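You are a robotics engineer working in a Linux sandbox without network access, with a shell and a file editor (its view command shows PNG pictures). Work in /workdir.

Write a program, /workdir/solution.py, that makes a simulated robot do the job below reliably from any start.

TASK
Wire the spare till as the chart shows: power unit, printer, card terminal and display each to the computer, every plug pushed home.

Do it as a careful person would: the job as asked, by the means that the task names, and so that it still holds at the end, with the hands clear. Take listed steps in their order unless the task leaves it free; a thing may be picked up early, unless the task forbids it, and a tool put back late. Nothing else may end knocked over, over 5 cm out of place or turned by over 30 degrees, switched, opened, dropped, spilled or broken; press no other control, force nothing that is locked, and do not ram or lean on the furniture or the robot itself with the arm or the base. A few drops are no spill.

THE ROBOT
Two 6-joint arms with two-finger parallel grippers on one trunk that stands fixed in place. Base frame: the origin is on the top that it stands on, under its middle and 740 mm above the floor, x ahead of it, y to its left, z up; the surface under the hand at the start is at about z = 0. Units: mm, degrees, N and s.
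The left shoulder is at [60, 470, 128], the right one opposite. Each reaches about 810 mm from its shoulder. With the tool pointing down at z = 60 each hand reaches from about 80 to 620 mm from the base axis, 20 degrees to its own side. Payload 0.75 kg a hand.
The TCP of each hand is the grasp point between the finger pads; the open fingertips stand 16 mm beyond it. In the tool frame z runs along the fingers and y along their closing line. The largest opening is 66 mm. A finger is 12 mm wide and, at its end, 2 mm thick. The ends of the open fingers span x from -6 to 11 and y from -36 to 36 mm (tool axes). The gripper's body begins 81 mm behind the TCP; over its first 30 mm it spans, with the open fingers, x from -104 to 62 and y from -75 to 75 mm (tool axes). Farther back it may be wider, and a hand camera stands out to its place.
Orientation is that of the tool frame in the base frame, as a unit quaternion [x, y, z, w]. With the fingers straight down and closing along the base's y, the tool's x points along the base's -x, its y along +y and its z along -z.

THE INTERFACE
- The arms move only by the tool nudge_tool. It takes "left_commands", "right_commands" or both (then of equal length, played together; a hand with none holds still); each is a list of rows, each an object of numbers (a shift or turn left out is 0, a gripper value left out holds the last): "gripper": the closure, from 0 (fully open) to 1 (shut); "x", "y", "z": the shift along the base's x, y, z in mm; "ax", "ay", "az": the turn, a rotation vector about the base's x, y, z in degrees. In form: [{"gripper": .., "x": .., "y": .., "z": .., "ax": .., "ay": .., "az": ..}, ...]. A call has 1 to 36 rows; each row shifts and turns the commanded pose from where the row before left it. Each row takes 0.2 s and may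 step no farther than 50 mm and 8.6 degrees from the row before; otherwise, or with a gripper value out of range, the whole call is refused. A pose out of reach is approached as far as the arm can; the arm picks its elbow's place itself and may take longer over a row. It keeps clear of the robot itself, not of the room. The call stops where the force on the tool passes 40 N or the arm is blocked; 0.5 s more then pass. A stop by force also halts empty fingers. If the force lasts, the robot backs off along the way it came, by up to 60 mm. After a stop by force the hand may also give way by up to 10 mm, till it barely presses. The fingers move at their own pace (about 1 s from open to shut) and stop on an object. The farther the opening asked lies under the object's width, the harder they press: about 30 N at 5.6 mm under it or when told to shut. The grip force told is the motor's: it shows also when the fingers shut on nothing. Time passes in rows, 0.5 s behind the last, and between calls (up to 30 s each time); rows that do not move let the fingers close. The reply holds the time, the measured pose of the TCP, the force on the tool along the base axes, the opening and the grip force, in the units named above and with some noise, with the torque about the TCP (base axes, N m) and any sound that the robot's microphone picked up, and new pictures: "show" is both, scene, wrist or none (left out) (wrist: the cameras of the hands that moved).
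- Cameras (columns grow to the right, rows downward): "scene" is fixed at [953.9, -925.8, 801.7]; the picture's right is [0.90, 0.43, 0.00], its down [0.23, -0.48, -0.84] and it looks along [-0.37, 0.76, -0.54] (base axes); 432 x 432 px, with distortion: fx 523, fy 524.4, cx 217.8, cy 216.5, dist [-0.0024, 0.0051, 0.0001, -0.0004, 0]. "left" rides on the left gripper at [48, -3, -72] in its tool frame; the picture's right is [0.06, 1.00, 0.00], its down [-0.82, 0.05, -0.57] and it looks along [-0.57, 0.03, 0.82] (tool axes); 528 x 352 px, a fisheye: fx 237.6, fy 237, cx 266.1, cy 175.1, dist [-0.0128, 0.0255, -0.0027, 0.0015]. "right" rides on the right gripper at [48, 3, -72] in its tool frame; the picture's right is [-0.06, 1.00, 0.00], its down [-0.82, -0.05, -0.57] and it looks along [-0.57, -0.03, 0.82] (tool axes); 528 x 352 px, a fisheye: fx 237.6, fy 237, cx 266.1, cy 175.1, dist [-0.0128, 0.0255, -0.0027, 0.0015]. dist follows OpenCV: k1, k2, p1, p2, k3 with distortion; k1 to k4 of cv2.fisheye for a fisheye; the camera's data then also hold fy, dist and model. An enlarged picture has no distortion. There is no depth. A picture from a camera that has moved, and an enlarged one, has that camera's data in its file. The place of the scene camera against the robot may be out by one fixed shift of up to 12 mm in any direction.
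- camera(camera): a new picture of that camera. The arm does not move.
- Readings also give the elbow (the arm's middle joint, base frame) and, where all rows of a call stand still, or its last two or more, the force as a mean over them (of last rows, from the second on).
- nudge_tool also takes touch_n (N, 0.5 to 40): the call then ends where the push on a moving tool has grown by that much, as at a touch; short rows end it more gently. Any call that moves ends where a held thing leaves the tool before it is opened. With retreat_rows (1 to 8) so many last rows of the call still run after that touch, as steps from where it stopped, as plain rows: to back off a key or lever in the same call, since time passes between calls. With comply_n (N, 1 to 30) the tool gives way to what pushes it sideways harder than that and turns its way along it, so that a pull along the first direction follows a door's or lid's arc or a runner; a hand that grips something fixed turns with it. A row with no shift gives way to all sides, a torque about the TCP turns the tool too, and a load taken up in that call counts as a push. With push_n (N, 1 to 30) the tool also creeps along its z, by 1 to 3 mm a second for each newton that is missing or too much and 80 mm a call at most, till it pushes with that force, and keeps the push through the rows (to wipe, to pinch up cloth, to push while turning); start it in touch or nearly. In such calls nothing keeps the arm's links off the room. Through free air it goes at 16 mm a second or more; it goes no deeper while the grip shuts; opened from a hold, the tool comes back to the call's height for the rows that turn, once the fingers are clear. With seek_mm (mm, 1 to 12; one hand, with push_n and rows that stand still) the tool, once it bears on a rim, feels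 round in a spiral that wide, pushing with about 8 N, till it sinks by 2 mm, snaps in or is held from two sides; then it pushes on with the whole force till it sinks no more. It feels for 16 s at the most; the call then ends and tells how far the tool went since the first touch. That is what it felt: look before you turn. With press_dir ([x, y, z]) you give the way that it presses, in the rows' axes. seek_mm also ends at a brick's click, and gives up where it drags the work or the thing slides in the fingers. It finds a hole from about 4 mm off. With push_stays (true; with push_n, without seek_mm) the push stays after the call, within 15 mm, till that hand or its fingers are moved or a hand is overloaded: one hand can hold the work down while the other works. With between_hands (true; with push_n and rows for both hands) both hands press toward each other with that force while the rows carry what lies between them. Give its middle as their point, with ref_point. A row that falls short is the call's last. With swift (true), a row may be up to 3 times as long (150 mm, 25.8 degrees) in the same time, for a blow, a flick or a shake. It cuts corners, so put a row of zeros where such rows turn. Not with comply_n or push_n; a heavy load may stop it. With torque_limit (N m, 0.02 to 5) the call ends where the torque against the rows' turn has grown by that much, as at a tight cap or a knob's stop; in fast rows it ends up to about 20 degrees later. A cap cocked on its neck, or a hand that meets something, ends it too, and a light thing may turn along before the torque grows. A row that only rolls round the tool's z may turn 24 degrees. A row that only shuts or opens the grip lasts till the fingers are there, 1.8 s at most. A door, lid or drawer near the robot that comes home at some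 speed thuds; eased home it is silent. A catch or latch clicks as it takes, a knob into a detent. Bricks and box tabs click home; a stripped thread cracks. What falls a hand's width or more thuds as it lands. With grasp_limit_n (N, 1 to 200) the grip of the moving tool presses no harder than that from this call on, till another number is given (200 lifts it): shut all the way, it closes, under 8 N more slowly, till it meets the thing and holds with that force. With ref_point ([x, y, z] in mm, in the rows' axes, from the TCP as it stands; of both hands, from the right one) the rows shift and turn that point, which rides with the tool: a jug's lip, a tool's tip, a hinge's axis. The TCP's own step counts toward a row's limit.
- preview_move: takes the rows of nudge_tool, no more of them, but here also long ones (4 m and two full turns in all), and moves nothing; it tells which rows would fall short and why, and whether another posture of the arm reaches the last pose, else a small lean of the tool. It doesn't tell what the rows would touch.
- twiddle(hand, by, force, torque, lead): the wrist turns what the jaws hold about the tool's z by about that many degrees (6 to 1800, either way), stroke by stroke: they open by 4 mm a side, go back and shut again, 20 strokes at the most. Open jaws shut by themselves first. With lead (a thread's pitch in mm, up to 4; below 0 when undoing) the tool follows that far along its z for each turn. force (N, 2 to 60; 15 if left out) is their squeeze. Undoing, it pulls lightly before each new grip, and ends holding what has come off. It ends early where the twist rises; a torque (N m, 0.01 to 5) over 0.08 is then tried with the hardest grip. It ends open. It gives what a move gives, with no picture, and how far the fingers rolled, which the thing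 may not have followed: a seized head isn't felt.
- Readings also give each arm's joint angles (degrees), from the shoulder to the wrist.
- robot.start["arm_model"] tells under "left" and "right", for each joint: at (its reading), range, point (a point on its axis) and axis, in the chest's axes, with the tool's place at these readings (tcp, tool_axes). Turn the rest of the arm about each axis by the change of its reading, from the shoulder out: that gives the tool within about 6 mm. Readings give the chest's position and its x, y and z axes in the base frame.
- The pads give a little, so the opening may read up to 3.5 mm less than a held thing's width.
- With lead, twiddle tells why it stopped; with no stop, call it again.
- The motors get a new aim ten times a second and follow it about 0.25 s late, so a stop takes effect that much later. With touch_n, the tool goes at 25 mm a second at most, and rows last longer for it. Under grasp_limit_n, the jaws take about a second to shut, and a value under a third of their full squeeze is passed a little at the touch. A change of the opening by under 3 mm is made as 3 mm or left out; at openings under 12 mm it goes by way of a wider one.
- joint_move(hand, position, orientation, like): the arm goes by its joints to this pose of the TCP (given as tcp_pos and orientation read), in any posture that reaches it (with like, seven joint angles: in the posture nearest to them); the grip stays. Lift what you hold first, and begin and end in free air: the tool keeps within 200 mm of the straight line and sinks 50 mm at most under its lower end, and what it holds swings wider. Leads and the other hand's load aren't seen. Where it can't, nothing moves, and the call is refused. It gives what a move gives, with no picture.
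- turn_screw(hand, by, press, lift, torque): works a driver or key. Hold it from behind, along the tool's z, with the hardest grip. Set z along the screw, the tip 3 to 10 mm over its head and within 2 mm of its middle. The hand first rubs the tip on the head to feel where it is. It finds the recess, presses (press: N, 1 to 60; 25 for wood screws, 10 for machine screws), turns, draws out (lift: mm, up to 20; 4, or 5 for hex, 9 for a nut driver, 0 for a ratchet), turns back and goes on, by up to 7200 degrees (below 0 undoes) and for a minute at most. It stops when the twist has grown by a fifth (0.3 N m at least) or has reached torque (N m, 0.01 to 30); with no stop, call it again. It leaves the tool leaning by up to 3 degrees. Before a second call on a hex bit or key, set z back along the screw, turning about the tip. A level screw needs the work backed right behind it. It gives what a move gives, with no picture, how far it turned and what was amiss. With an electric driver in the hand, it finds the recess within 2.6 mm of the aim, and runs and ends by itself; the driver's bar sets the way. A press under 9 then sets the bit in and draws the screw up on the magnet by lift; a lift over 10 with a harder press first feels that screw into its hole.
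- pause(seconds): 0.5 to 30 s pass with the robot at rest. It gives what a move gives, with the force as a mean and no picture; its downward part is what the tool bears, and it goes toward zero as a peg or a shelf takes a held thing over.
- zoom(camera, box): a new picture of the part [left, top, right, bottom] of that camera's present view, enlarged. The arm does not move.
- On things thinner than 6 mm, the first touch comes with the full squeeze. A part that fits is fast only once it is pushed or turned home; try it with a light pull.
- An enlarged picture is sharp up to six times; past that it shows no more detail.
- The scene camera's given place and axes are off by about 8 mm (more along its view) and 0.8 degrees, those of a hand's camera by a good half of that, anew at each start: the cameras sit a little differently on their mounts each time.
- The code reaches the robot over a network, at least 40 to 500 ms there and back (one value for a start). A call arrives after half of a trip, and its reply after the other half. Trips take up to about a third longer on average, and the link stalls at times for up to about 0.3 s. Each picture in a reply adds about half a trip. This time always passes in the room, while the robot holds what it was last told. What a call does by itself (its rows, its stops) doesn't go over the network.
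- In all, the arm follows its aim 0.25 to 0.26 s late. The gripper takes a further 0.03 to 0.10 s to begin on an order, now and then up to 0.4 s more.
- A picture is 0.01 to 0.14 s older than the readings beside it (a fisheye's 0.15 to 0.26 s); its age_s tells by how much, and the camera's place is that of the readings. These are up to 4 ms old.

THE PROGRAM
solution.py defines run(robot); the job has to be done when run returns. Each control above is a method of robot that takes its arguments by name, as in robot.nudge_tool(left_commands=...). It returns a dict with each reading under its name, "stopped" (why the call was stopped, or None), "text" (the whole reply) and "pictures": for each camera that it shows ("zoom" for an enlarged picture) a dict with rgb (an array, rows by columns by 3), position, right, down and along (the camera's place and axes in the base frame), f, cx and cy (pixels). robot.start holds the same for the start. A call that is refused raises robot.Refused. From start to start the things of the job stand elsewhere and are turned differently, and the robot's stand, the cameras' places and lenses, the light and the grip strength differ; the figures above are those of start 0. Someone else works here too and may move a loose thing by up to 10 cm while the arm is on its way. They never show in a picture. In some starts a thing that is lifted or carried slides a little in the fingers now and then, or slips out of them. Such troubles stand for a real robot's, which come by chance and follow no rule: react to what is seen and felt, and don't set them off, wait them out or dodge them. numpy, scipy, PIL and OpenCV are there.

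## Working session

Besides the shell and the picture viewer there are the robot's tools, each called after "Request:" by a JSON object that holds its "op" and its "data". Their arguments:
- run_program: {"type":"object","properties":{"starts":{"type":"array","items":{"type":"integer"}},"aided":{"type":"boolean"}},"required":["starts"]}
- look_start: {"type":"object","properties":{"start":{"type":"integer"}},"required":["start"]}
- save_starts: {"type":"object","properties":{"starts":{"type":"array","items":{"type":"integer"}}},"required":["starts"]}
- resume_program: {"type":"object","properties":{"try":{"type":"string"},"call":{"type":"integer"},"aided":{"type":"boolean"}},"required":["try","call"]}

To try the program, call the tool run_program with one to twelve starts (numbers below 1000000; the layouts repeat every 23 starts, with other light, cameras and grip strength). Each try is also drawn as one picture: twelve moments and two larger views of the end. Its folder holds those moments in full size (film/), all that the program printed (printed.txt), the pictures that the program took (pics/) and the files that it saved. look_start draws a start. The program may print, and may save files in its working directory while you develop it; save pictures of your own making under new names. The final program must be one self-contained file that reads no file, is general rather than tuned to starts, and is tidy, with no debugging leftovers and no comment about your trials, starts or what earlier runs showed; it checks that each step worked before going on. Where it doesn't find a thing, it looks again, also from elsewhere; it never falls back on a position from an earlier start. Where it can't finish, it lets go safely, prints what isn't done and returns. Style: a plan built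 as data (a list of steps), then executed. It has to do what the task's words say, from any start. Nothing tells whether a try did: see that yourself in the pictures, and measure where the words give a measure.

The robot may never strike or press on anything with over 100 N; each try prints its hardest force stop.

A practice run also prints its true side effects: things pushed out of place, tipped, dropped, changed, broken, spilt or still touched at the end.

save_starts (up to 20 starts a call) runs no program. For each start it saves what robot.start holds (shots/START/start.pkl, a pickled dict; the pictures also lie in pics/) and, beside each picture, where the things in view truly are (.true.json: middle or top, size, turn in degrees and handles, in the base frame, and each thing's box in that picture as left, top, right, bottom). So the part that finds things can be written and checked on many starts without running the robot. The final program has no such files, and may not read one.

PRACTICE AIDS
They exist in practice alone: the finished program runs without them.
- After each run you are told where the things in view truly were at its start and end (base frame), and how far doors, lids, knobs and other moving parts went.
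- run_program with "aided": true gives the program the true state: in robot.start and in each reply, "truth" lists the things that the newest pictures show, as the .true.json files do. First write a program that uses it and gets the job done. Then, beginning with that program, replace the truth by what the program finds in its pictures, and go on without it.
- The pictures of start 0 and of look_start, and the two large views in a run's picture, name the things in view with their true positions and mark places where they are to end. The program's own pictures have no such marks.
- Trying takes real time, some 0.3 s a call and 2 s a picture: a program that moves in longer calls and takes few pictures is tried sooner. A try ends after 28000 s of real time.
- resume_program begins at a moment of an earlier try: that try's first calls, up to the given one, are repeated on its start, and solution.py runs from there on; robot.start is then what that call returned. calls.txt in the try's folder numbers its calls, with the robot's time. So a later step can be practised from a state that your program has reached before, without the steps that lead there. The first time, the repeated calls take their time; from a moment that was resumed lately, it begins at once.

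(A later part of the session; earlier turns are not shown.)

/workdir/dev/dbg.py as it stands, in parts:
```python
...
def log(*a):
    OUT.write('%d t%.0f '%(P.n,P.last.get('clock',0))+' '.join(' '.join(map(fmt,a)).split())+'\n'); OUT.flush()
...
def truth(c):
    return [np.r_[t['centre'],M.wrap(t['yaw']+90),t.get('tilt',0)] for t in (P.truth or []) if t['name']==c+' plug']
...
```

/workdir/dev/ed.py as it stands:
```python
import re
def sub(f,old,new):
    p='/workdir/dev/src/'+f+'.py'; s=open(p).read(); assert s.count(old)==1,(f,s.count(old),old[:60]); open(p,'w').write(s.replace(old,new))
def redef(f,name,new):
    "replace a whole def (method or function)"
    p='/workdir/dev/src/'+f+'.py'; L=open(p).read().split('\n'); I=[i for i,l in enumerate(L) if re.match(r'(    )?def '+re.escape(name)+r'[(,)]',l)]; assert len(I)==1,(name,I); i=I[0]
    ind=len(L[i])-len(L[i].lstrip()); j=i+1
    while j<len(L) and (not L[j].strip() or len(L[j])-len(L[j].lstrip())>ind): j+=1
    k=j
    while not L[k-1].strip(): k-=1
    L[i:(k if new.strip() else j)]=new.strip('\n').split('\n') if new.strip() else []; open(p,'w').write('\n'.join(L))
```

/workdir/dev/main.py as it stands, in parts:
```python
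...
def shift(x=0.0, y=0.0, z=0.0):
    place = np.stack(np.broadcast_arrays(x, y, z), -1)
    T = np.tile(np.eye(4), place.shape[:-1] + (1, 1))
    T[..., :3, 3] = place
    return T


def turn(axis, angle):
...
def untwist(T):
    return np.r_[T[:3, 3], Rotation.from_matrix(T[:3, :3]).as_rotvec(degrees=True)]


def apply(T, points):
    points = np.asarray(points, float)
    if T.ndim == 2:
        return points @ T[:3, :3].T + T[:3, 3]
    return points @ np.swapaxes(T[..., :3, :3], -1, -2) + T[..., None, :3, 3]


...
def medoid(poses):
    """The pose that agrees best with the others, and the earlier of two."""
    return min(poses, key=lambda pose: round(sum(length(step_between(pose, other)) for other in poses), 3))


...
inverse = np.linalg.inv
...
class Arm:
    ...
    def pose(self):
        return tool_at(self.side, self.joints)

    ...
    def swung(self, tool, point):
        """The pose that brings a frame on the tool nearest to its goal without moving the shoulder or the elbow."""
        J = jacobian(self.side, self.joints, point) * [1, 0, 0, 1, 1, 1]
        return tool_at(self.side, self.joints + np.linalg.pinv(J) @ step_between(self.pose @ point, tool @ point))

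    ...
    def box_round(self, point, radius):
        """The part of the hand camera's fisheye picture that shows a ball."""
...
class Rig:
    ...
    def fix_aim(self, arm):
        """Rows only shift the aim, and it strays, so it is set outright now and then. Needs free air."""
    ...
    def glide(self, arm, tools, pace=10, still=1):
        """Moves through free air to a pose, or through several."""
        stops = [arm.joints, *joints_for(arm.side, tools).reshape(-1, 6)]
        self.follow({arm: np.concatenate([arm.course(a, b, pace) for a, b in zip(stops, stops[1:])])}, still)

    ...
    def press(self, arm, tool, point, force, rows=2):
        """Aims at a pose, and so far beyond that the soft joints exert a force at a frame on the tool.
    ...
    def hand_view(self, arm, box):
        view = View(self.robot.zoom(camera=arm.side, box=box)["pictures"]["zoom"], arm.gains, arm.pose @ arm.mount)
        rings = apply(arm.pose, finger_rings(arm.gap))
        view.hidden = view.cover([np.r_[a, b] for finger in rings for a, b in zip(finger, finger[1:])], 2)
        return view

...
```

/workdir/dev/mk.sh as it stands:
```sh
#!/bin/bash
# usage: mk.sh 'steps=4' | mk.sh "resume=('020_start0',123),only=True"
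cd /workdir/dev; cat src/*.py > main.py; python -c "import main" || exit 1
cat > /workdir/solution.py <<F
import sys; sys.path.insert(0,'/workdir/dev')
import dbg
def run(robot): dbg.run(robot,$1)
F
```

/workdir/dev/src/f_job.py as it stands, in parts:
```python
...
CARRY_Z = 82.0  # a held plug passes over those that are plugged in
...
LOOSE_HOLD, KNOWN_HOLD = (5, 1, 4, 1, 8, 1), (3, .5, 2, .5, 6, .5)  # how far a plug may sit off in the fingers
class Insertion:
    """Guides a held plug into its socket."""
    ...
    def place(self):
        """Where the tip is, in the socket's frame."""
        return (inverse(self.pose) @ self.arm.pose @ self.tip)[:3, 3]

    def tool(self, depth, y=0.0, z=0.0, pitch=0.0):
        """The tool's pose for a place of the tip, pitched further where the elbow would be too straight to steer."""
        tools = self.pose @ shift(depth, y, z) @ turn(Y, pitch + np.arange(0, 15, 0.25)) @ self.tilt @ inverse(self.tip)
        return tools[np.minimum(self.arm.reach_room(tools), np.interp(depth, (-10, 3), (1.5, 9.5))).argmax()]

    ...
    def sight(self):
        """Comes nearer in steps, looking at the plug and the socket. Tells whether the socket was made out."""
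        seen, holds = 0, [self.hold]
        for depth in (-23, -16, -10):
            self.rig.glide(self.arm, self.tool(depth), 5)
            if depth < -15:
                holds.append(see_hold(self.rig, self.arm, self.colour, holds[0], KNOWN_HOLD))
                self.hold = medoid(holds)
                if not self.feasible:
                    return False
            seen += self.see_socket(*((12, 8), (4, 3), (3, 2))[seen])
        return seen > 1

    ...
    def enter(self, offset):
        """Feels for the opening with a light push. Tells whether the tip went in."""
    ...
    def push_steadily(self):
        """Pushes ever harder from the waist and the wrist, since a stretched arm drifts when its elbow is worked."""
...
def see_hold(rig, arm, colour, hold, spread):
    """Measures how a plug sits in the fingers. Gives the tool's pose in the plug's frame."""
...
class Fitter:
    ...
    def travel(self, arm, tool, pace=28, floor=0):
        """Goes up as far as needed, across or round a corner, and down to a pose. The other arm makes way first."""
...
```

```bash
cd /workdir/dev; grep -v 'plugfit\|socketfit' ../runs/043*/log.txt | cut -c1-170;  cat plan.txt | grep '^[0-9]*:' | cut -c1-200;  grep -n 'TROUBLE\|TUG' plan.txt | cut -c1-200
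```

```text
681 t1025 hold [-10. 0.1 0.6 6.7 1. -0.2] gap 15.00 ([439. 130. 36. 179. 91.] [ 475. -25. 39. -180. 87.])
684 t1027 hold [-10. 0.1 0.5 6.7 0.9 -0.2] gap 15.00 ([439. 130. 36. 179. 91.] [ 470. -24. 42. -180. 89.])
688 t1030 near [-6.4 1.4 -4.5]
689 t1031 near [-2.7 -0.4 -0.8]
690 t1032 near [-1.3 -0. 0.1]
691 t1034 enter 0 [ 2.7 0.4 -0.1]
692 t1035 enter 3 [ 4.5 0.1 -1.2]
692 t1035 X entered True
694 t1037 withdraw True [-10.5 11. 0.7]
698 t1041 hold [-9.9 0.2 2.6 7.7 0.9 0.1] gap 15.00 ([439. 130. 36. 179. 91.] [ 476. -26. 40. -180. 81.])
701 t1042 hold [-9.9 0.1 0.8 2.3 1. 0. ] gap 15.00 ([439. 130. 36. 179. 91.] [ 471. -26. 39. -180. 83.])
705 t1045 near [-6.8 0. -4.2]
706 t1046 near [-2.9 0.2 -0.7]
707 t1048 near [-1.2 -0.5 0.4]
708 t1049 enter 0 [ 2.9 0.1 -1.4]
709 t1050 enter 3 [ 3.4 0.1 -1.2]
709 t1050 X entered True
711 t1052 withdraw True [-11.4 10.8 -3.8]
715 t1056 hold [-9.8 0.2 3. 11.3 0.9 0.3] gap 15.00 ([439. 130. 36. 179. 91.] [ 477. -24. 40. -180. 83.])
718 t1057 hold [-9.9 0.1 0.8 4.2 1.1 0.2] gap 15.00 ([439. 130. 36. 179. 91.] [ 470. -22. 38. -179. 85.])
722 t1060 near [-6.2 1.5 -1.4]
723 t1061 near [-2.2 -0.6 -0.4]
724 t1063 enter 0 [1.8 0.4 0.4]
725 t1064 enter 3 [2.6 0.2 0.4]
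726 t1065 enter 6 [ 4.7 -0.1 0.7]
726 t1065 X entered True
728 t1067 withdraw True [-11.6 10.4 0.4]
732 t1071 hold [-9.9 0.1 0.8 4.9 1. 0.2] gap 15.00 ([439. 130. 36. 179. 91.] [ 474. -25. 38. -180. 85.])
735 t1072 hold [-9.9 0.1 0.8 5. 1.1 0.1] gap 15.00 ([439. 130. 36. 179. 91.] [ 468. -24. 33. -180. 87.])
739 t1075 near [-7. -1.2 1.8]
740 t1076 near [-3. 0.4 -0. ]
741 t1078 enter 0 [ 1.6 0.3 -0. ]
742 t1079 enter 3 [2.8 0.3 0. ]
743 t1080 enter 6 [ 4. 0.2 -0.3]
743 t1080 X entered True
744 t1081 X [ 6.8 0. -0.1]
745 t1082 X [ 8. 0.1 -0.1]
758 t1114 reseat 4.16 0.92 [ 436.5 -21.5 36. 0. 0.2 -179.6] [ 440.6 -21.6 36. -0.3 0.6 -179.4]
765 t1123 push 8 [ 8.9 -0. 0.7 -2.1 -1.4 0.1] [15.6 7.8 -1.7] steady
766 t1124 push 12 [ 8.9 -0. 0.5 -2.3 -1.4 -0.1] [19. 6.7 -1.4] steady
767 t1125 push 16 [ 9.1 -0.1 0.4 -2.5 -1.3 -0.3] [26.3 7.9 -1.1] steady
768 t1126 push 19 [ 9. -0.2 0.4 -2.5 -1.3 -0.3] [25. 4.7 0.6] steady
769 t1127 push 22 [ 9.4 -0.2 0.5 -2.6 -1.5 -0.3] [29.4 11. -0.6] steady
770 t1128 push 25 [10.7 0.3 0.9 -2.5 -1.8 1.4] [33.1 12.8 -0. ] steady
771 t1129 ! stopped in row 2 (right hand): the force on the tool passed its limit at 40 N (the readings are from after the stop); the commanded pose is now the measured o
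776 t1134 withdraw False [ 6.9 -0.8 4.5]
777 t1135 push 8 [ 7. -0.5 6.5 -0. -2.3 -0.2] [ -0.9 -14.3 18.7] steady
778 t1136 push 12 [ 7.1 -0.6 6.8 0.1 -2.5 -0.4] [13.3 -2.5 9.8] steady
779 t1137 push 16 [ 7.2 -0.5 7.1 0.2 -2.7 -0.3] [ 5.2 -15.2 19.4] steady
780 t1138 push 19 [ 7.2 -0.6 7.2 0.3 -2.8 -0.3] [21.8 0.7 14.3] steady
781 t1139 push 22 [ 7.4 -0.3 7.3 0.3 -2.8 0. ] [28.6 9.9 11.8] steady
782 t1140 ! stopped in row 2 (right hand): the force on the tool passed its limit at 40 N (the readings are from after the stop); the commanded pose is now the measured o
785 t1144 withdraw True [-11.6 10.4 6.8]
789 t1147 hold [-7.4 0.1 -1.1 0.4 0.4 0.4] gap 15.00 ([439. 130. 36. 179. 91.] [ 477. -28. 30. -180. 82.])
792 t1149 hold [-7.4 0.1 -1. 0.7 0.4 0.5] gap 15.00 ([439. 130. 36. 179. 91.] [ 469. -25. 31. -179. 83.])
792 t1149 PRINT Setback in trying to reseat: the plug has come out again
805 t1180 reseat 15.97 0.17 [ 436.6 -21.4 36.2 0. 0.2 -179.6] [ 452.6 -24.3 36.3 -0.4 0.4 -173. ]
805 t1180 Traceback (most recent call last): File "/workdir/dev/dbg.py", line 79, in run if exp: exec(open('/workdir/dev/'+exp).read(),{**vars(M),'F':F,'log':log,'truth':
805 t1180 END real 181 cpu 5 filled 5
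0: R0.0/1.5>490,-200/270 L0.1/0.7>550,420/255 R0.0/1.6>490,-220/270 L0.2/0.9>445,440/255 L0.1/1.6>490,220/90 R0.2/0.8>520,-400/45
1: R0.3/1.7>490,-210/270 L0.1/0.7>505,370/240 R0.1/1.6>490,-210/270 L0.1/1.0>415,410/240
2: R0.1/2.1>490,-230/270 L0.2/1.0>505,370/240 TUG R1.1/1.1>584,-37/59 R0.1/2.2>490,-230/255 L0.2/1.3>415,410/240
3: R0.1/1.9>505,-220/270 L0.2/1.0>520,300/300 R0.1/2.3>490,-200/270 L0.3/1.4>550,320/255
4: R0.1/1.5>490,-210/270 L0.1/0.7>505,370/240 TUG R1.0/1.0>587,-128/61 R0.1/1.7>490,-210/270 L0.1/1.0>415,410/240
5: R0.1/1.8>490,-210/270 L0.1/1.0>505,390/240 TUG R1.4/1.4>557,-117/65 R0.2/2.1>490,-230/270 L0.2/1.4>400,410/240
6: R0.1/1.6>485,-190/270 L0.1/0.7>455,390/240 R0.1/1.5>440,-190/255 L0.1/0.9>350,410/240
7: R0.1/1.8>490,-210/270 L0.1/0.8>520,350/300 R0.1/2.0>490,-230/270 L0.2/1.3>400,390/315
8: R0.1/1.8>505,-210/270 L0.2/0.9>505,350/240 R0.1/1.8>490,-210/270 L0.1/1.1>430,410/240
9: L0.2/2.1>125,170/89 R0.6/1.8>244,-530/44 TROUBLE the lead is out of sight or out of reach
10: TUG R0.3/0.3>455,-138/113 R0.2/2.5>520,-230/255 L0.2/1.0>505,370/255 R0.1/2.5>520,-230/255 L0.2/1.2>415,390/300
11: R0.1/1.9>520,-230/255 L0.2/0.7>520,350/285 R0.1/2.2>520,-230/255 L0.2/1.0>415,390/300
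12: R0.1/1.7>490,-230/270 L0.2/0.9>505,350/240 R0.1/1.9>490,-230/270 L0.2/1.3>415,410/240
13: R0.1/2.0>535,-210/270 L0.1/0.8>520,330/285 R0.2/2.4>490,-210/255 L0.1/1.1>415,390/300
14: R0.1/1.8>490,-200/270 L0.1/0.7>490,440/240 TUG R0.9/0.9>605,-46/55 R0.2/1.8>490,-220/270 L0.2/1.1>385,460/240 L0.1/1.6>490,200/90 R0.1/0.7>490,-420/105
15: R0.1/1.9>490,-200/270 L0.1/0.7>505,320/240 TUG R1.3/1.3>567,-153/59 R0.1/2.0>490,-200/255 L0.1/0.9>415,360/240
16: R0.1/1.5>485,-220/285 L0.1/0.6>455,420/240 R0.1/1.4>425,-240/270 L0.1/0.8>365,460/240 L0.1/1.4>425,220/90 R0.1/0.7>470,-400/75
17: R0.3/2.1>505,-230/255 L0.2/0.7>535,350/255 R0.1/1.9>490,-250/255 L0.2/0.9>460,410/315
18: R0.1/2.0>520,-230/255 L0.2/0.7>535,350/270 TUG R1.3/1.3>555,-85/70 R0.1/2.2>520,-230/255 L0.2/0.9>430,390/300
19: R0.1/2.0>505,-210/255 L0.1/0.6>535,250/270 R0.5/2.5>505,-230/255 L0.2/0.9>430,290/300
20: R0.1/2.4>520,-240/255 L0.2/1.0>535,300/270 TUG R1.3/1.3>558,-157/65 R0.1/2.5>520,-220/255 L0.1/1.2>430,340/300
7:   b TUG L0.5/0.5>456,41/248 L0.1/1.7>490,210/90 R0.1/0.8>505,-170/135 r(0 -10 0 0)prin r(0 0 0 0)comp
8:   r TUG L1.0/1.0>597,44/303 L0.1/1.7>490,230/90 R0.2/0.9>520,-310/119 r(0 0 0 0)powe r(0 0 0 0)comp
11:2: R0.1/2.1>490,-230/270 L0.2/1.0>505,370/240 TUG R1.1/1.1>584,-37/59 R0.1/2.2>490,-230/255 L0.2/1.3>415,410/240
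18:   r TUG L1.2/1.2>588,-23/297 L0.1/1.6>490,220/90 R0.2/0.8>520,-360/119 r(0 0 0 0)powe r(0 0 0 0)comp
21:4: R0.1/1.5>490,-210/270 L0.1/0.7>505,370/240 TUG R1.0/1.0>587,-128/61 R0.1/1.7>490,-210/270 L0.1/1.0>415,410/240
26:5: R0.1/1.8>490,-210/270 L0.1/1.0>505,390/240 TUG R1.4/1.4>557,-117/65 R0.2/2.1>490,-230/270 L0.2/1.4>400,410/240
32:   b TUG L1.3/1.3>516,35/298 L0.2/1.3>440,210/90 R0.1/0.6>455,-150/119 r(0 0 0 0)comp r(0 -6 0 0)prin
46:9: L0.2/2.1>125,170/89 R0.6/1.8>244,-530/44 TROUBLE the lead is out of sight or out of reach
47:10: TUG R0.3/0.3>455,-138/113 R0.2/2.5>520,-230/255 L0.2/1.0>505,370/255 R0.1/2.5>520,-230/255 L0.2/1.2>415,390/300
63:   b TUG L0.3/0.3>433,47/242 L0.1/1.8>490,230/105 R0.2/0.7>505,-170/119 r(0 0 0 0)comp r(0 -6 0 0)prin
64:   r TUG L0.9/0.9>613,25/304 L0.1/1.7>490,230/90 R0.2/0.9>520,-310/119 r(0 0 0 0)powe r(0 0 0 0)comp
67:14: R0.1/1.8>490,-200/270 L0.1/0.7>490,440/240 TUG R0.9/0.9>605,-46/55 R0.2/1.8>490,-220/270 L0.2/1.1>385,460/240 L0.1/1.6>490,200/90 R0.1/0.7>490,-420/105
68:   r TUG L0.8/0.8>602,42/297 L0.1/1.6>490,220/90 R0.2/0.8>505,-260/135 r(0 0 0 0)powe r(0 0 0 0)comp
72:15: R0.1/1.9>490,-200/270 L0.1/0.7>505,320/240 TUG R1.3/1.3>567,-153/59 R0.1/2.0>490,-200/255 L0.1/0.9>415,360/240
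83:   b TUG L1.2/1.2>465,44/241 L0.2/1.8>475,190/90 R0.1/0.7>505,-150/90 r(0 0 0 0)comp r(0 -6 0 0)prin
87:18: R0.1/2.0>520,-230/255 L0.2/0.7>535,350/270 TUG R1.3/1.3>555,-85/70 R0.1/2.2>520,-230/255 L0.2/0.9>430,390/300
97:20: R0.1/2.4>520,-240/255 L0.2/1.0>535,300/270 TUG R1.3/1.3>558,-157/65 R0.1/2.5>520,-220/255 L0.1/1.2>430,340/300
98:   r TUG L0.8/0.8>576,17/288 L0.1/2.0>505,200/90 R0.2/0.8>505,-360/135 r(0 0 0 0)powe r(0 0 0 0)comp
```

```bash
cd /workdir/dev; cat > in5.py <<'E'
from ins import *
import itertools
for run,G in itertools.groupby(R,key=lambda r:r['run']):
    G=sorted([r for r in G if r['push']],key=lambda r:(r['c'],r['dy']))
    print(run,' '.join('%s%d:%.0f/%.0f'%(r['c'][0],r['dy']//10,r['push'][-1][0],max(p[7] for p in r['push'])) for r in G))
E
python in5.py x '034*' '037*' '038*'; grep Traceback ../runs/043*/log.txt | tail -c 400; grep -h 'blocked' -B2 ../runs/03[0-9]*/log.txt | grep push | cut -c1-100 | head -20
```

```text
034_23 b27:16/20 b44:20/17 g17:12/13 g39:20/22 r16:20/11 r39:12/13 y29:16/21 y44:16/13
034_26 b17:12/11 b34:16/15 g27:16/18 g44:20/12 r6:20/9 r29:16/18 y39:16/13 y39:16/14
034_27 b22:16/13 b39:16/16 g22:20/15 g44:20/16 r11:16/22 r34:20/11 y34:22/19 y44:16/7
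034_30 b22:12/10 b39:16/11 g22:16/13 g44:16/13 r11:20/16 r34:20/18 y34:20/15 y44:12/7
034_31 b22:16/11 b39:12/13 g22:16/16 g44:20/24 r11:12/15 r34:16/14 y34:12/10 y44:20/12
034_33 b22:16/12 b39:16/14 g22:16/14 g44:16/24 r11:12/12 r34:16/19 y34:16/15 y44:12/4
034_36 b22:16/14 b39:20/18 g22:16/13 g44:12/9 r11:16/11 r34:16/12 y34:16/14 y44:16/13
034_39 b27:16/9 b44:16/18 g17:16/14 g39:16/16 r16:20/17 r39:12/7 y29:16/15 y44:12/6
034_41 b22:16/18 b39:12/15 g22:20/12 g44:18/6 r11:16/17 r34:12/12 y34:12/12 y44:22/8
034_42 b12:12/14 b29:22/24 g32:12/6 r1:20/21 r24:16/13 y34:16/13
034_44 b32:20/16 b44:18/9 g12:16/17 g34:20/14 r21:16/16 r44:16/15 y24:20/13 y39:16/17
037_42 b12:16/15 b29:16/16 g32:16/16 g39:16/19 r1:20/19 r24:16/18 y34:20/12 y44:12/12
037_44 b32:16/18 b44:20/18 g12:12/11 g34:16/14 r21:16/13 r44:16/17 y24:12/18 y39:16/10
038_24 b22:20/13 b39:16/22 g22:16/17 g44:22/25 r11:16/9 r34:20/14 y34:16/9 y44:20/17
038_25 b22:16/20 b39:16/13 g22:12/10 g44:20/11 r11:16/14 r34:20/10 y34:16/16 y44:14/12
038_28 b22:12/10 b39:12/10 g22:16/19 g44:16/7 r11:16/11 r34:12/12 y34:16/18 y44:20/17
038_29 b22:12/14 b39:16/15 g22:16/19 g44:16/15 r11:12/9 r34:20/12 y34:16/18 y44:20/29
038_34 b22:16/17 b39:12/13 g22:16/20 g44:23/18 r11:16/12 r34:16/23 y34:16/12 y44:12/8
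038_35 b22:16/16 b39:16/18 g22:20/14 g44:16/14 r11:16/9 r34:20/15 y34:16/18 y44:20/36
038_36 b22:16/12 b39:22/9 g22:12/15 g44:16/10 r11:20/11 r34:20/14 y34:12/11 y44:12/9
038_37 b27:12/16 b44:12/17 g17:16/18 g39:12/16 r16:20/20 r39:12/11 y29:16/16 y44:8/6
038_38 b17:20/11 b34:16/9 g27:16/17 g44:18/24 r6:16/17 r29:16/20 y39:12/20 y39:16/14
038_39 b27:16/9 b44:16/18 g17:16/14 g39:20/14 r16:20/15 r39:12/12 y29:16/14 y44:16/16
038_43 b17:12/13 b34:16/13 g27:16/6 g44:20/10 r6:16/13 r29:16/17 y39:12/13 y39:12/9
038_45 b22:16/12 b39:20/14 g22:20/11 g44:12/14 r11:20/16 r34:16/18 y34:12/10 y44:16/20
:truth,'P':P}) ~~~~^^^^^^^^^^^^^^^^^^^^^^^^^^^^^^^^^^^^^^^^^^^^^^^^^^^^^^^^^^^^^^^^^^^^^^^^^^^^^^^^^^ File "<string>", line 10, in <module> File "/workdir/dev/main.py", line 1675, in attempt skill(self, *arguments) ~~~~~^^^^^^^^^^^^^^^^^^ File "/workdir/dev/main.py", line 2121, in reseat self.doubtful.remove(socket) ~~~~~~~~~~~~~~~~~~~~^^^^^^^^ KeyError: Socket(colour='yellow', device='computer')
826 t1538 push 16.00 [ 7.2 -1.1 1.2 0. -5.7 -0.7] [17.6 -1.1 -2.6]
827 t1539 push 20.00 [ 8.2 -2.3 2.8 0. -8.9 -1. ] [18.1 7.7 -4.3]
829 t1542 push 14.00 [ 8.5 -1.5 3.8 0.1 -9.3 0.1] [16.9 -7.4 7.7]
830 t1544 push 18.00 [ 9.5 -1.5 5.5 0.2 -9.6 0. ] [13.7 13.3 7.1]
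832 t1547 push 14.00 [10.5 -1.3 5.8 0.2 -9.7 0.2] [11.7 22.8 6. ]
833 t1548 push 18.00 [10.5 -1.8 5.7 0.2 -9.8 -0. ] [15.7 12.1 2.5]
835 t1551 push 14.00 [10.7 -1.4 6. -0. -9.9 -0.2] [11.4 24. 7.1]
836 t1552 push 18.00 [10.9 -1.7 7.4 0. -9.9 -0.5] [ 17.8 -17.7 6.7]
708 t1053 push 27.50 [11.7 -0.5 3.2 -0.1 -4.4 0.7] [32.4 12.4 -1.9]
709 t1054 push 30.00 [12.2 -0.1 3.7 0. -4.5 0.6] [16.8 -4.3 9.5]
```

```bash
cd /workdir/dev; cat > in6.py <<'E'
from ins import *
np.set_printoptions(precision=1,suppress=True,linewidth=200)
bias=dict(red=-.3,blue=-1.4,yellow=.6,green=-1.7)
for c in A:
  for lo,hi in ((0,250),(250,380),(380,420),(420,500)):
    Q=[r for r in R if lo<=r['dy']<hi and len(r['push'])>1 and r['c']==c]
    if not Q: continue
    P=np.array([r['push'][min(len(r['push']),6)-2] for r in Q])
    print(c,lo,hi,len(Q),'depth',np.percentile(P[:,1],[10,50,90]),'roll',np.percentile(P[:,4],[10,50,90]),'pitch',np.percentile(P[:,5],[10,50,90]),'yaw',np.percentile(P[:,6],[10,50,90]),'F',np.percentile(P[:,7],[10,50,90]))
X=np.array([[r['push'][-2][5]-bias[r['c']],r['push'][-2][7],r['push'][-1][0],r['push'][-2][3]-r['enter'][-1][3]] for r in R if len(r['push'])>1])
for lo,hi in ((-12,-5),(-5,-4),(-4,-3),(-3,-2),(-2,-1),(-1,0),(0,5)):
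    m=(X[:,0]>=lo)&(X[:,0]<hi); print(lo,hi,m.sum(),X[m].mean(0))
E
python in6.py x '034*' '037*' '038*'; tail -1 plan.txt
```

```text
red 0 250 27 depth [5.9 6.6 8.3] roll [-0.3 -0.1  4.9] pitch [-3.3 -2.4 -1.8] yaw [-0.4 -0.2 -0.1] F [ 1.9  8.4 16.4]
red 250 380 17 depth [5.7 6.4 7.9] roll [-0.5 -0.3  0. ] pitch [-3.1 -2.7 -2.2] yaw [-0.7 -0.4 -0.1] F [ 0.5 11.3 16.3]
red 380 420 4 depth [6.2 7.1 8.2] roll [-0.3 -0.2 -0.1] pitch [-3.3 -2.7 -2.4] yaw [-0.6 -0.3  0.1] F [-7.1  3.4  8.6]
red 420 500 2 depth [7.3 7.6 7.8] roll [-5.5 -5.5 -5.5] pitch [-3.  -2.8 -2.6] yaw [-0.7 -0.5 -0.3] F [14.6 14.8 14.9]
blue 0 250 19 depth [5.7 6.6 8.7] roll [-0.3 -0.1  0. ] pitch [-2.7 -2.5 -2. ] yaw [-0.5 -0.3  0. ] F [ 1.3  7.9 14.4]
blue 250 380 11 depth [5.  7.  8.4] roll [-0.6 -0.2  0. ] pitch [-3.4 -2.6 -2. ] yaw [-0.5 -0.2  0.1] F [ 2.7  5.3 16.5]
blue 380 420 14 depth [4.8 5.8 8. ] roll [-0.6 -0.3 -0.1] pitch [-4.2 -2.8 -2.2] yaw [-0.6 -0.3  0.2] F [ 1.   7.7 12.8]
blue 420 500 6 depth [5.2 5.8 7.8] roll [-0.6 -0.3  0.7] pitch [-4.  -3.2 -2.8] yaw [-0.3 -0.   0.1] F [-7.3  3.5 17.1]
yellow 0 250 2 depth [9.5 9.7 9.8] roll [0.1 0.2 0.2] pitch [-2.8 -2.5 -2.3] yaw [0.2 0.2 0.3] F [10.  13.3 16.7]
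yellow 250 380 20 depth [ 9.3 10.3 11.5] roll [-0.1  0.1  0.3] pitch [-3.4 -3.  -2.3] yaw [-0.2  0.2  0.5] F [ 1.   9.6 15.7]
yellow 380 420 8 depth [ 8.8 10.2 11.2] roll [-0.2  0.2  0.2] pitch [-3.6 -2.9 -2.7] yaw [-0.3 -0.2  0.4] F [-0.2  8.2 13.2]
yellow 420 500 19 depth [ 8.1  9.2 11.2] roll [-0.4 -0.1  0.2] pitch [-5.3 -2.5 -1.3] yaw [-0.4  0.   0.5] F [-6.9  3.  10.3]
green 0 250 20 depth [4.7 5.7 7.3] roll [-0.1  0.1  0.3] pitch [-3.5 -2.8 -2.3] yaw [-0.1  0.2  0.5] F [ 2.4  9.3 13.7]
green 250 380 7 depth [5.1 5.7 6.7] roll [0.  0.2 0.4] pitch [-2.8 -2.5 -2.5] yaw [-0.1  0.4  0.6] F [-3.4  1.8 15.1]
green 380 420 5 depth [4.  6.4 7.3] roll [-0.2  0.   0.5] pitch [-5.7 -3.3 -2.7] yaw [-0.3  0.3  0.6] F [-0.  10.6 15.6]
green 420 500 17 depth [4.6 5.9 8.6] roll [-0.4  0.3  0.5] pitch [-7.2 -3.  -2.8] yaw [-0.4  0.1  0.7] F [-2.1  9.2 17.5]
-12 -5 11 [-6.7  3.3 18.2  3.2]
-5 -4 6 [-4.4  3.4 16.8  1.5]
-4 -3 33 [-3.5  7.1 15.7  0.7]
-3 -2 43 [-2.5  8.2 16.1  0.1]
-2 -1 72 [-1.5  8.  16.3  0.1]
-1 0 30 [-0.8  8.  15.6 -0. ]
0 5 3 [ 0.6  6.5 20.   2.9]
1278.3814344406128
```

```bash
cd /workdir/dev; cat > x4.py <<'E'
import dbg
arm,socket,hold=dbg.ARGS; rig=F.rig; bench=F.bench
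I=Insertion(bench,arm,socket,hold); F.travel(arm, shift(z=15) @ I.tool(-24), 16, CARRY_Z)
def tr(tag):
    rig.hand_view(arm,arm.box_round(apply(I.pose,[-8,0,10]),36)); log('X',tag,untwist(inverse(I.pose)@arm.pose@I.tip),min(truth(I.colour),key=lambda t:abs(t[1]-I.pose[1,3])))
for p in (1,-2.5,1,-2.5):
    I.tilt=turn(Y,p); rig.sounds=''; I.sight(); log('X entered',p,I.enter((0,0))); tr('in')
    I.push_steadily(); rig.press(arm,arm.pose,I.tip,np.zeros(3)); tr('pushed')
    for f in (6,10,13,16,19,22,25):
        if I.place[0]<3: break
        rig.press(arm,arm.swung(I.tool(*I.place-[1,0,0]),I.tip),I.tip,-f*I.pose[:3,X]); log('X pull',f,I.place,(I.drag-arm.force)@I.pose[:3,:3])
    rig.glide(arm,I.tool(-20),4); rig.fix_aim(arm)
E
sed -i 's/self.doubtful.remove(/self.doubtful.discard(/; s/            if depth < -15:\n//' src/f_job.py; cat > e.py <<'E'
from ed import *
sub('f_job','''            if depth < -15:
                holds.append(see_hold(self.rig, self.arm, self.colour, holds[0], KNOWN_HOLD))
                self.hold = medoid(holds)
                if not self.feasible:
                    return False
''','''            holds.append(see_hold(self.rig, self.arm, self.colour, holds[0], KNOWN_HOLD))
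            self.hold = medoid(holds)
            if not self.feasible:
                return False
''')
E
python e.py; ./mk.sh "resume=('038_start35',676),only=True,exp='x4.py'"
```

```text
(no output)
```

Request:
{"op": "resume_program", "data": {"try": "038_start35", "call": 676, "aided": true}}

```text
start 35: the program ran to its end; ended at 1098 s after 79 calls; force stops 0; side effects: spare yellow lead b is still touched; picture: runs/044_start35/film.png
truly, at the start (base frame, mm): red lead middle [476.0, 182.0, 3.0]; red plug middle [532.0, 62.0, 6.0], turned -165.0 degrees; red plug middle [486.0, 50.0, 6.0], turned -165.0 degrees; blue lead middle [605.0, 179.0, 3.0]; blue plug middle [627.0, 49.0, 6.0], turned 179.0 degrees; blue plug middle [579.0, 49.0, 6.0], turned 179.0 degrees; yellow lead middle [481.0, -319.0, 3.0]; yellow plug middle [541.0, -199.0, 6.0], turned -16.0 degrees; yellow plug middle [494.0, -186.0, 6.0], turned -16.0 degrees; green lead middle [575.0, -162.0, 3.0]; green plug middle [543.0, -38.0, 6.0], turned 17.0 degrees; green plug middle [497.0, -53.0, 6.0], turned 17.0 degrees; wiring chart middle [154.0, 30.0, 210.0], turned 82.0 degrees
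truly, at the end (base frame, mm): red lead middle [557.0, -245.0, 17.0]; red plug middle [440.0, -360.0, 36.0], turned 90.0 degrees; red plug middle [440.0, -128.0, 35.0], turned 90.0 degrees; blue lead middle [564.0, -160.0, 17.0]; blue plug middle [441.0, -245.0, 36.0], turned 91.0 degrees; blue plug middle [441.0, -76.0, 36.0], turned 90.0 degrees; yellow lead middle [569.0, 46.0, 35.0]; yellow plug middle [439.0, 130.0, 36.0], turned 89.0 degrees; yellow plug middle [472.0, -40.0, 38.0], turned 90.0 degrees; green lead middle [505.0, 462.0, 3.0]; green plug middle [544.0, 333.0, 6.0], turned -159.0 degrees; green plug middle [589.0, 364.0, 6.0], turned -162.0 degrees; wiring chart middle [129.0, -8.0, 210.0], turned 90.0 degrees
```

```bash
cd /workdir/dev; grep -v 'plugfit\|socketfit' ../runs/044*/log.txt | sed 's/(\[439[^]]*\]//' | cut -c1-130
```

```text
681 t1025 hold [-10. 0.1 0.6 6.7 1.1 -0.2] gap 15.00  [ 475. -25. 39. -180. 87.])
684 t1027 hold [-10. 0.1 0.6 6.7 1. -0.2] gap 15.00  [ 470. -23. 39. -180. 89.])
687 t1028 hold [-9.9 0.1 0.5 6.5 1.1 -0.2] gap 15.00  [ 462. -24. 33. -180. 90.])
689 t1030 near [-6.1 1. -1. ]
690 t1031 near [-3.5 0.4 -0.8]
691 t1032 near [-0.1 0.3 0.3]
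692 t1034 enter 0 [ 1.8 -0.7 0.4]
693 t1035 enter 3 [ 3.1 -0.2 3. ]
693 t1035 X entered 1 True
694 t1035 X in [ 3.1 -0.2 3. 0.1 1.1 -0. ] [ 449. -24. 39. -180. 84.]
695 t1036 push 8 [ 3.7 -0.3 4.7 -0. 0.8 -0.2] [ -4.5 -18.3 4.2] steady
696 t1037 push 12 [ 4.9 0.1 6.2 0.1 0.5 -0.4] [ 1.8 -14.8 3.5] steady
697 t1038 push 16 [ 6.7 0. 11.4 0.3 0.2 -0.5] [ -0.5 -18.6 0.6] steady
699 t1039 X pushed [ 6.7 -0. 11.5 0.1 0.3 -0.5] [ 447. -24. 44. -180. 71.]
700 t1040 X pull 6 [ 6.7 -0.1 11.6] [-12.6 -6.1 -1.7]
701 t1041 X pull 10 [-16.5 18.7 11.7] [-13. -16. 1.1]
705 t1046 hold [ -8.8 0.1 1.6 -10.9 1.3 -0.9] gap 15.00  [477. -25. 33. 179. 68.])
708 t1047 hold [ -8.8 0.1 1.5 -11.1 1.4 -0.9] gap 15.00  [ 471. -26. 31. -180. 70.])
709 t1049 near [-0.4 7. -6.1]
710 t1050 near [-0.4 5.7 3.1]
711 t1052 near [-0.3 6.4 -4. ]
712 t1053 near [-0.3 8.1 -4.1]
713 t1054 near [-0.3 7.6 -1.7]
714 t1055 near [-0.6 4.7 7.9]
715 t1056 near [-0.8 5.1 1.7]
716 t1057 near [-0.4 7. -2.6]
717 t1058 near [-0.3 8.4 -6.8]
718 t1060 near [-0.4 7.4 -0.8]
719 t1061 enter 0 [-0.4 6.4 0.1]
720 t1062 enter 3 [0.5 4.3 7. ]
721 t1063 enter 6 [0.8 3.6 5.7]
722 t1064 enter 9 [0.9 3.3 2.6]
722 t1064 X entered -2.50 False
723 t1064 X in [ 0.9 3.3 2.6 -0.5 12.3 -0.5] [ 450. -28. 43. -179. 70.]
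725 t1066 X pushed [ 1.1 4.5 3.3 -0.3 12.2 -0.7] [ 450. -29. 44. -179. 70.]
729 t1070 hold [ -8.5 0. 1.9 -17.7 0.9 0.7] gap 15.00  [ 463. -32. 32. -178. 67.])
730 t1072 near [-6.6 -0.1 10. ]
731 t1073 near [-4.5 -0.5 -0.9]
732 t1074 near [-1.4 -0. -1.9]
733 t1075 near [-8.9 4.2 5. ]
734 t1076 near [-3.9 -2. 2.4]
735 t1077 near [-4.3 0.1 6. ]
736 t1079 near [-0.4 0.2 -6.3]
737 t1080 near [-6.9 3.5 -0.6]
738 t1081 near [-3.6 -1.8 1.2]
739 t1082 near [-1.8 -0.5 -4. ]
740 t1084 enter 0 [ 1.2 -0.1 4.7]
741 t1085 enter 3 [ 3.7 -0.8 4.2]
741 t1085 X entered 1 True
742 t1085 X in [ 3.7 -0.8 4.2 -0.4 15.7 -0.1] [ 448. -23. 46. -179. 66.]
743 t1086 push 8 [ 4.1 -1. 5.6 -0.5 15.9 -0.3] [16.5 9. -3.4] steady
744 t1087 push 12 [ 4.5 -1.1 6.1 -0.7 15.9 -0.2] [19.7 10.6 -1.9] steady
745 t1088 push 16 [ 6.5 -1.1 7.9 -0.9 15.6 -0.1] [21.2 7.1 -3.3] steady
746 t1089 push 19 [13.5 -0.6 8.5 -0.6 14.8 0.9] [19.4 3.3 -4.6] steady
747 t1090 push 22 [16.8 -0.4 11.4 -0.6 14.7 0.6] [14.8 -4.3 3.5] steady
748 t1091 push 25 [23. -0.9 14.9 -0.4 14.1 0.5] [25.9 11.1 -3.3] steady
750 t1092 X pushed [23.1 -0.8 15.2 -0.6 14.2 0.1] [ 438. -23. 55. -179. 30.]
751 t1093 X pull 6 [ 1.5 14.8 15.2] [ 8.6 8.3 -2.2]
755 t1098 Traceback (most recent call last): File "/workdir/dev/dbg.py", line 79, in run if exp: exec(open('/workdir/dev/'+exp).re
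755 t1098 END real 127 cpu 1 filled 5
```

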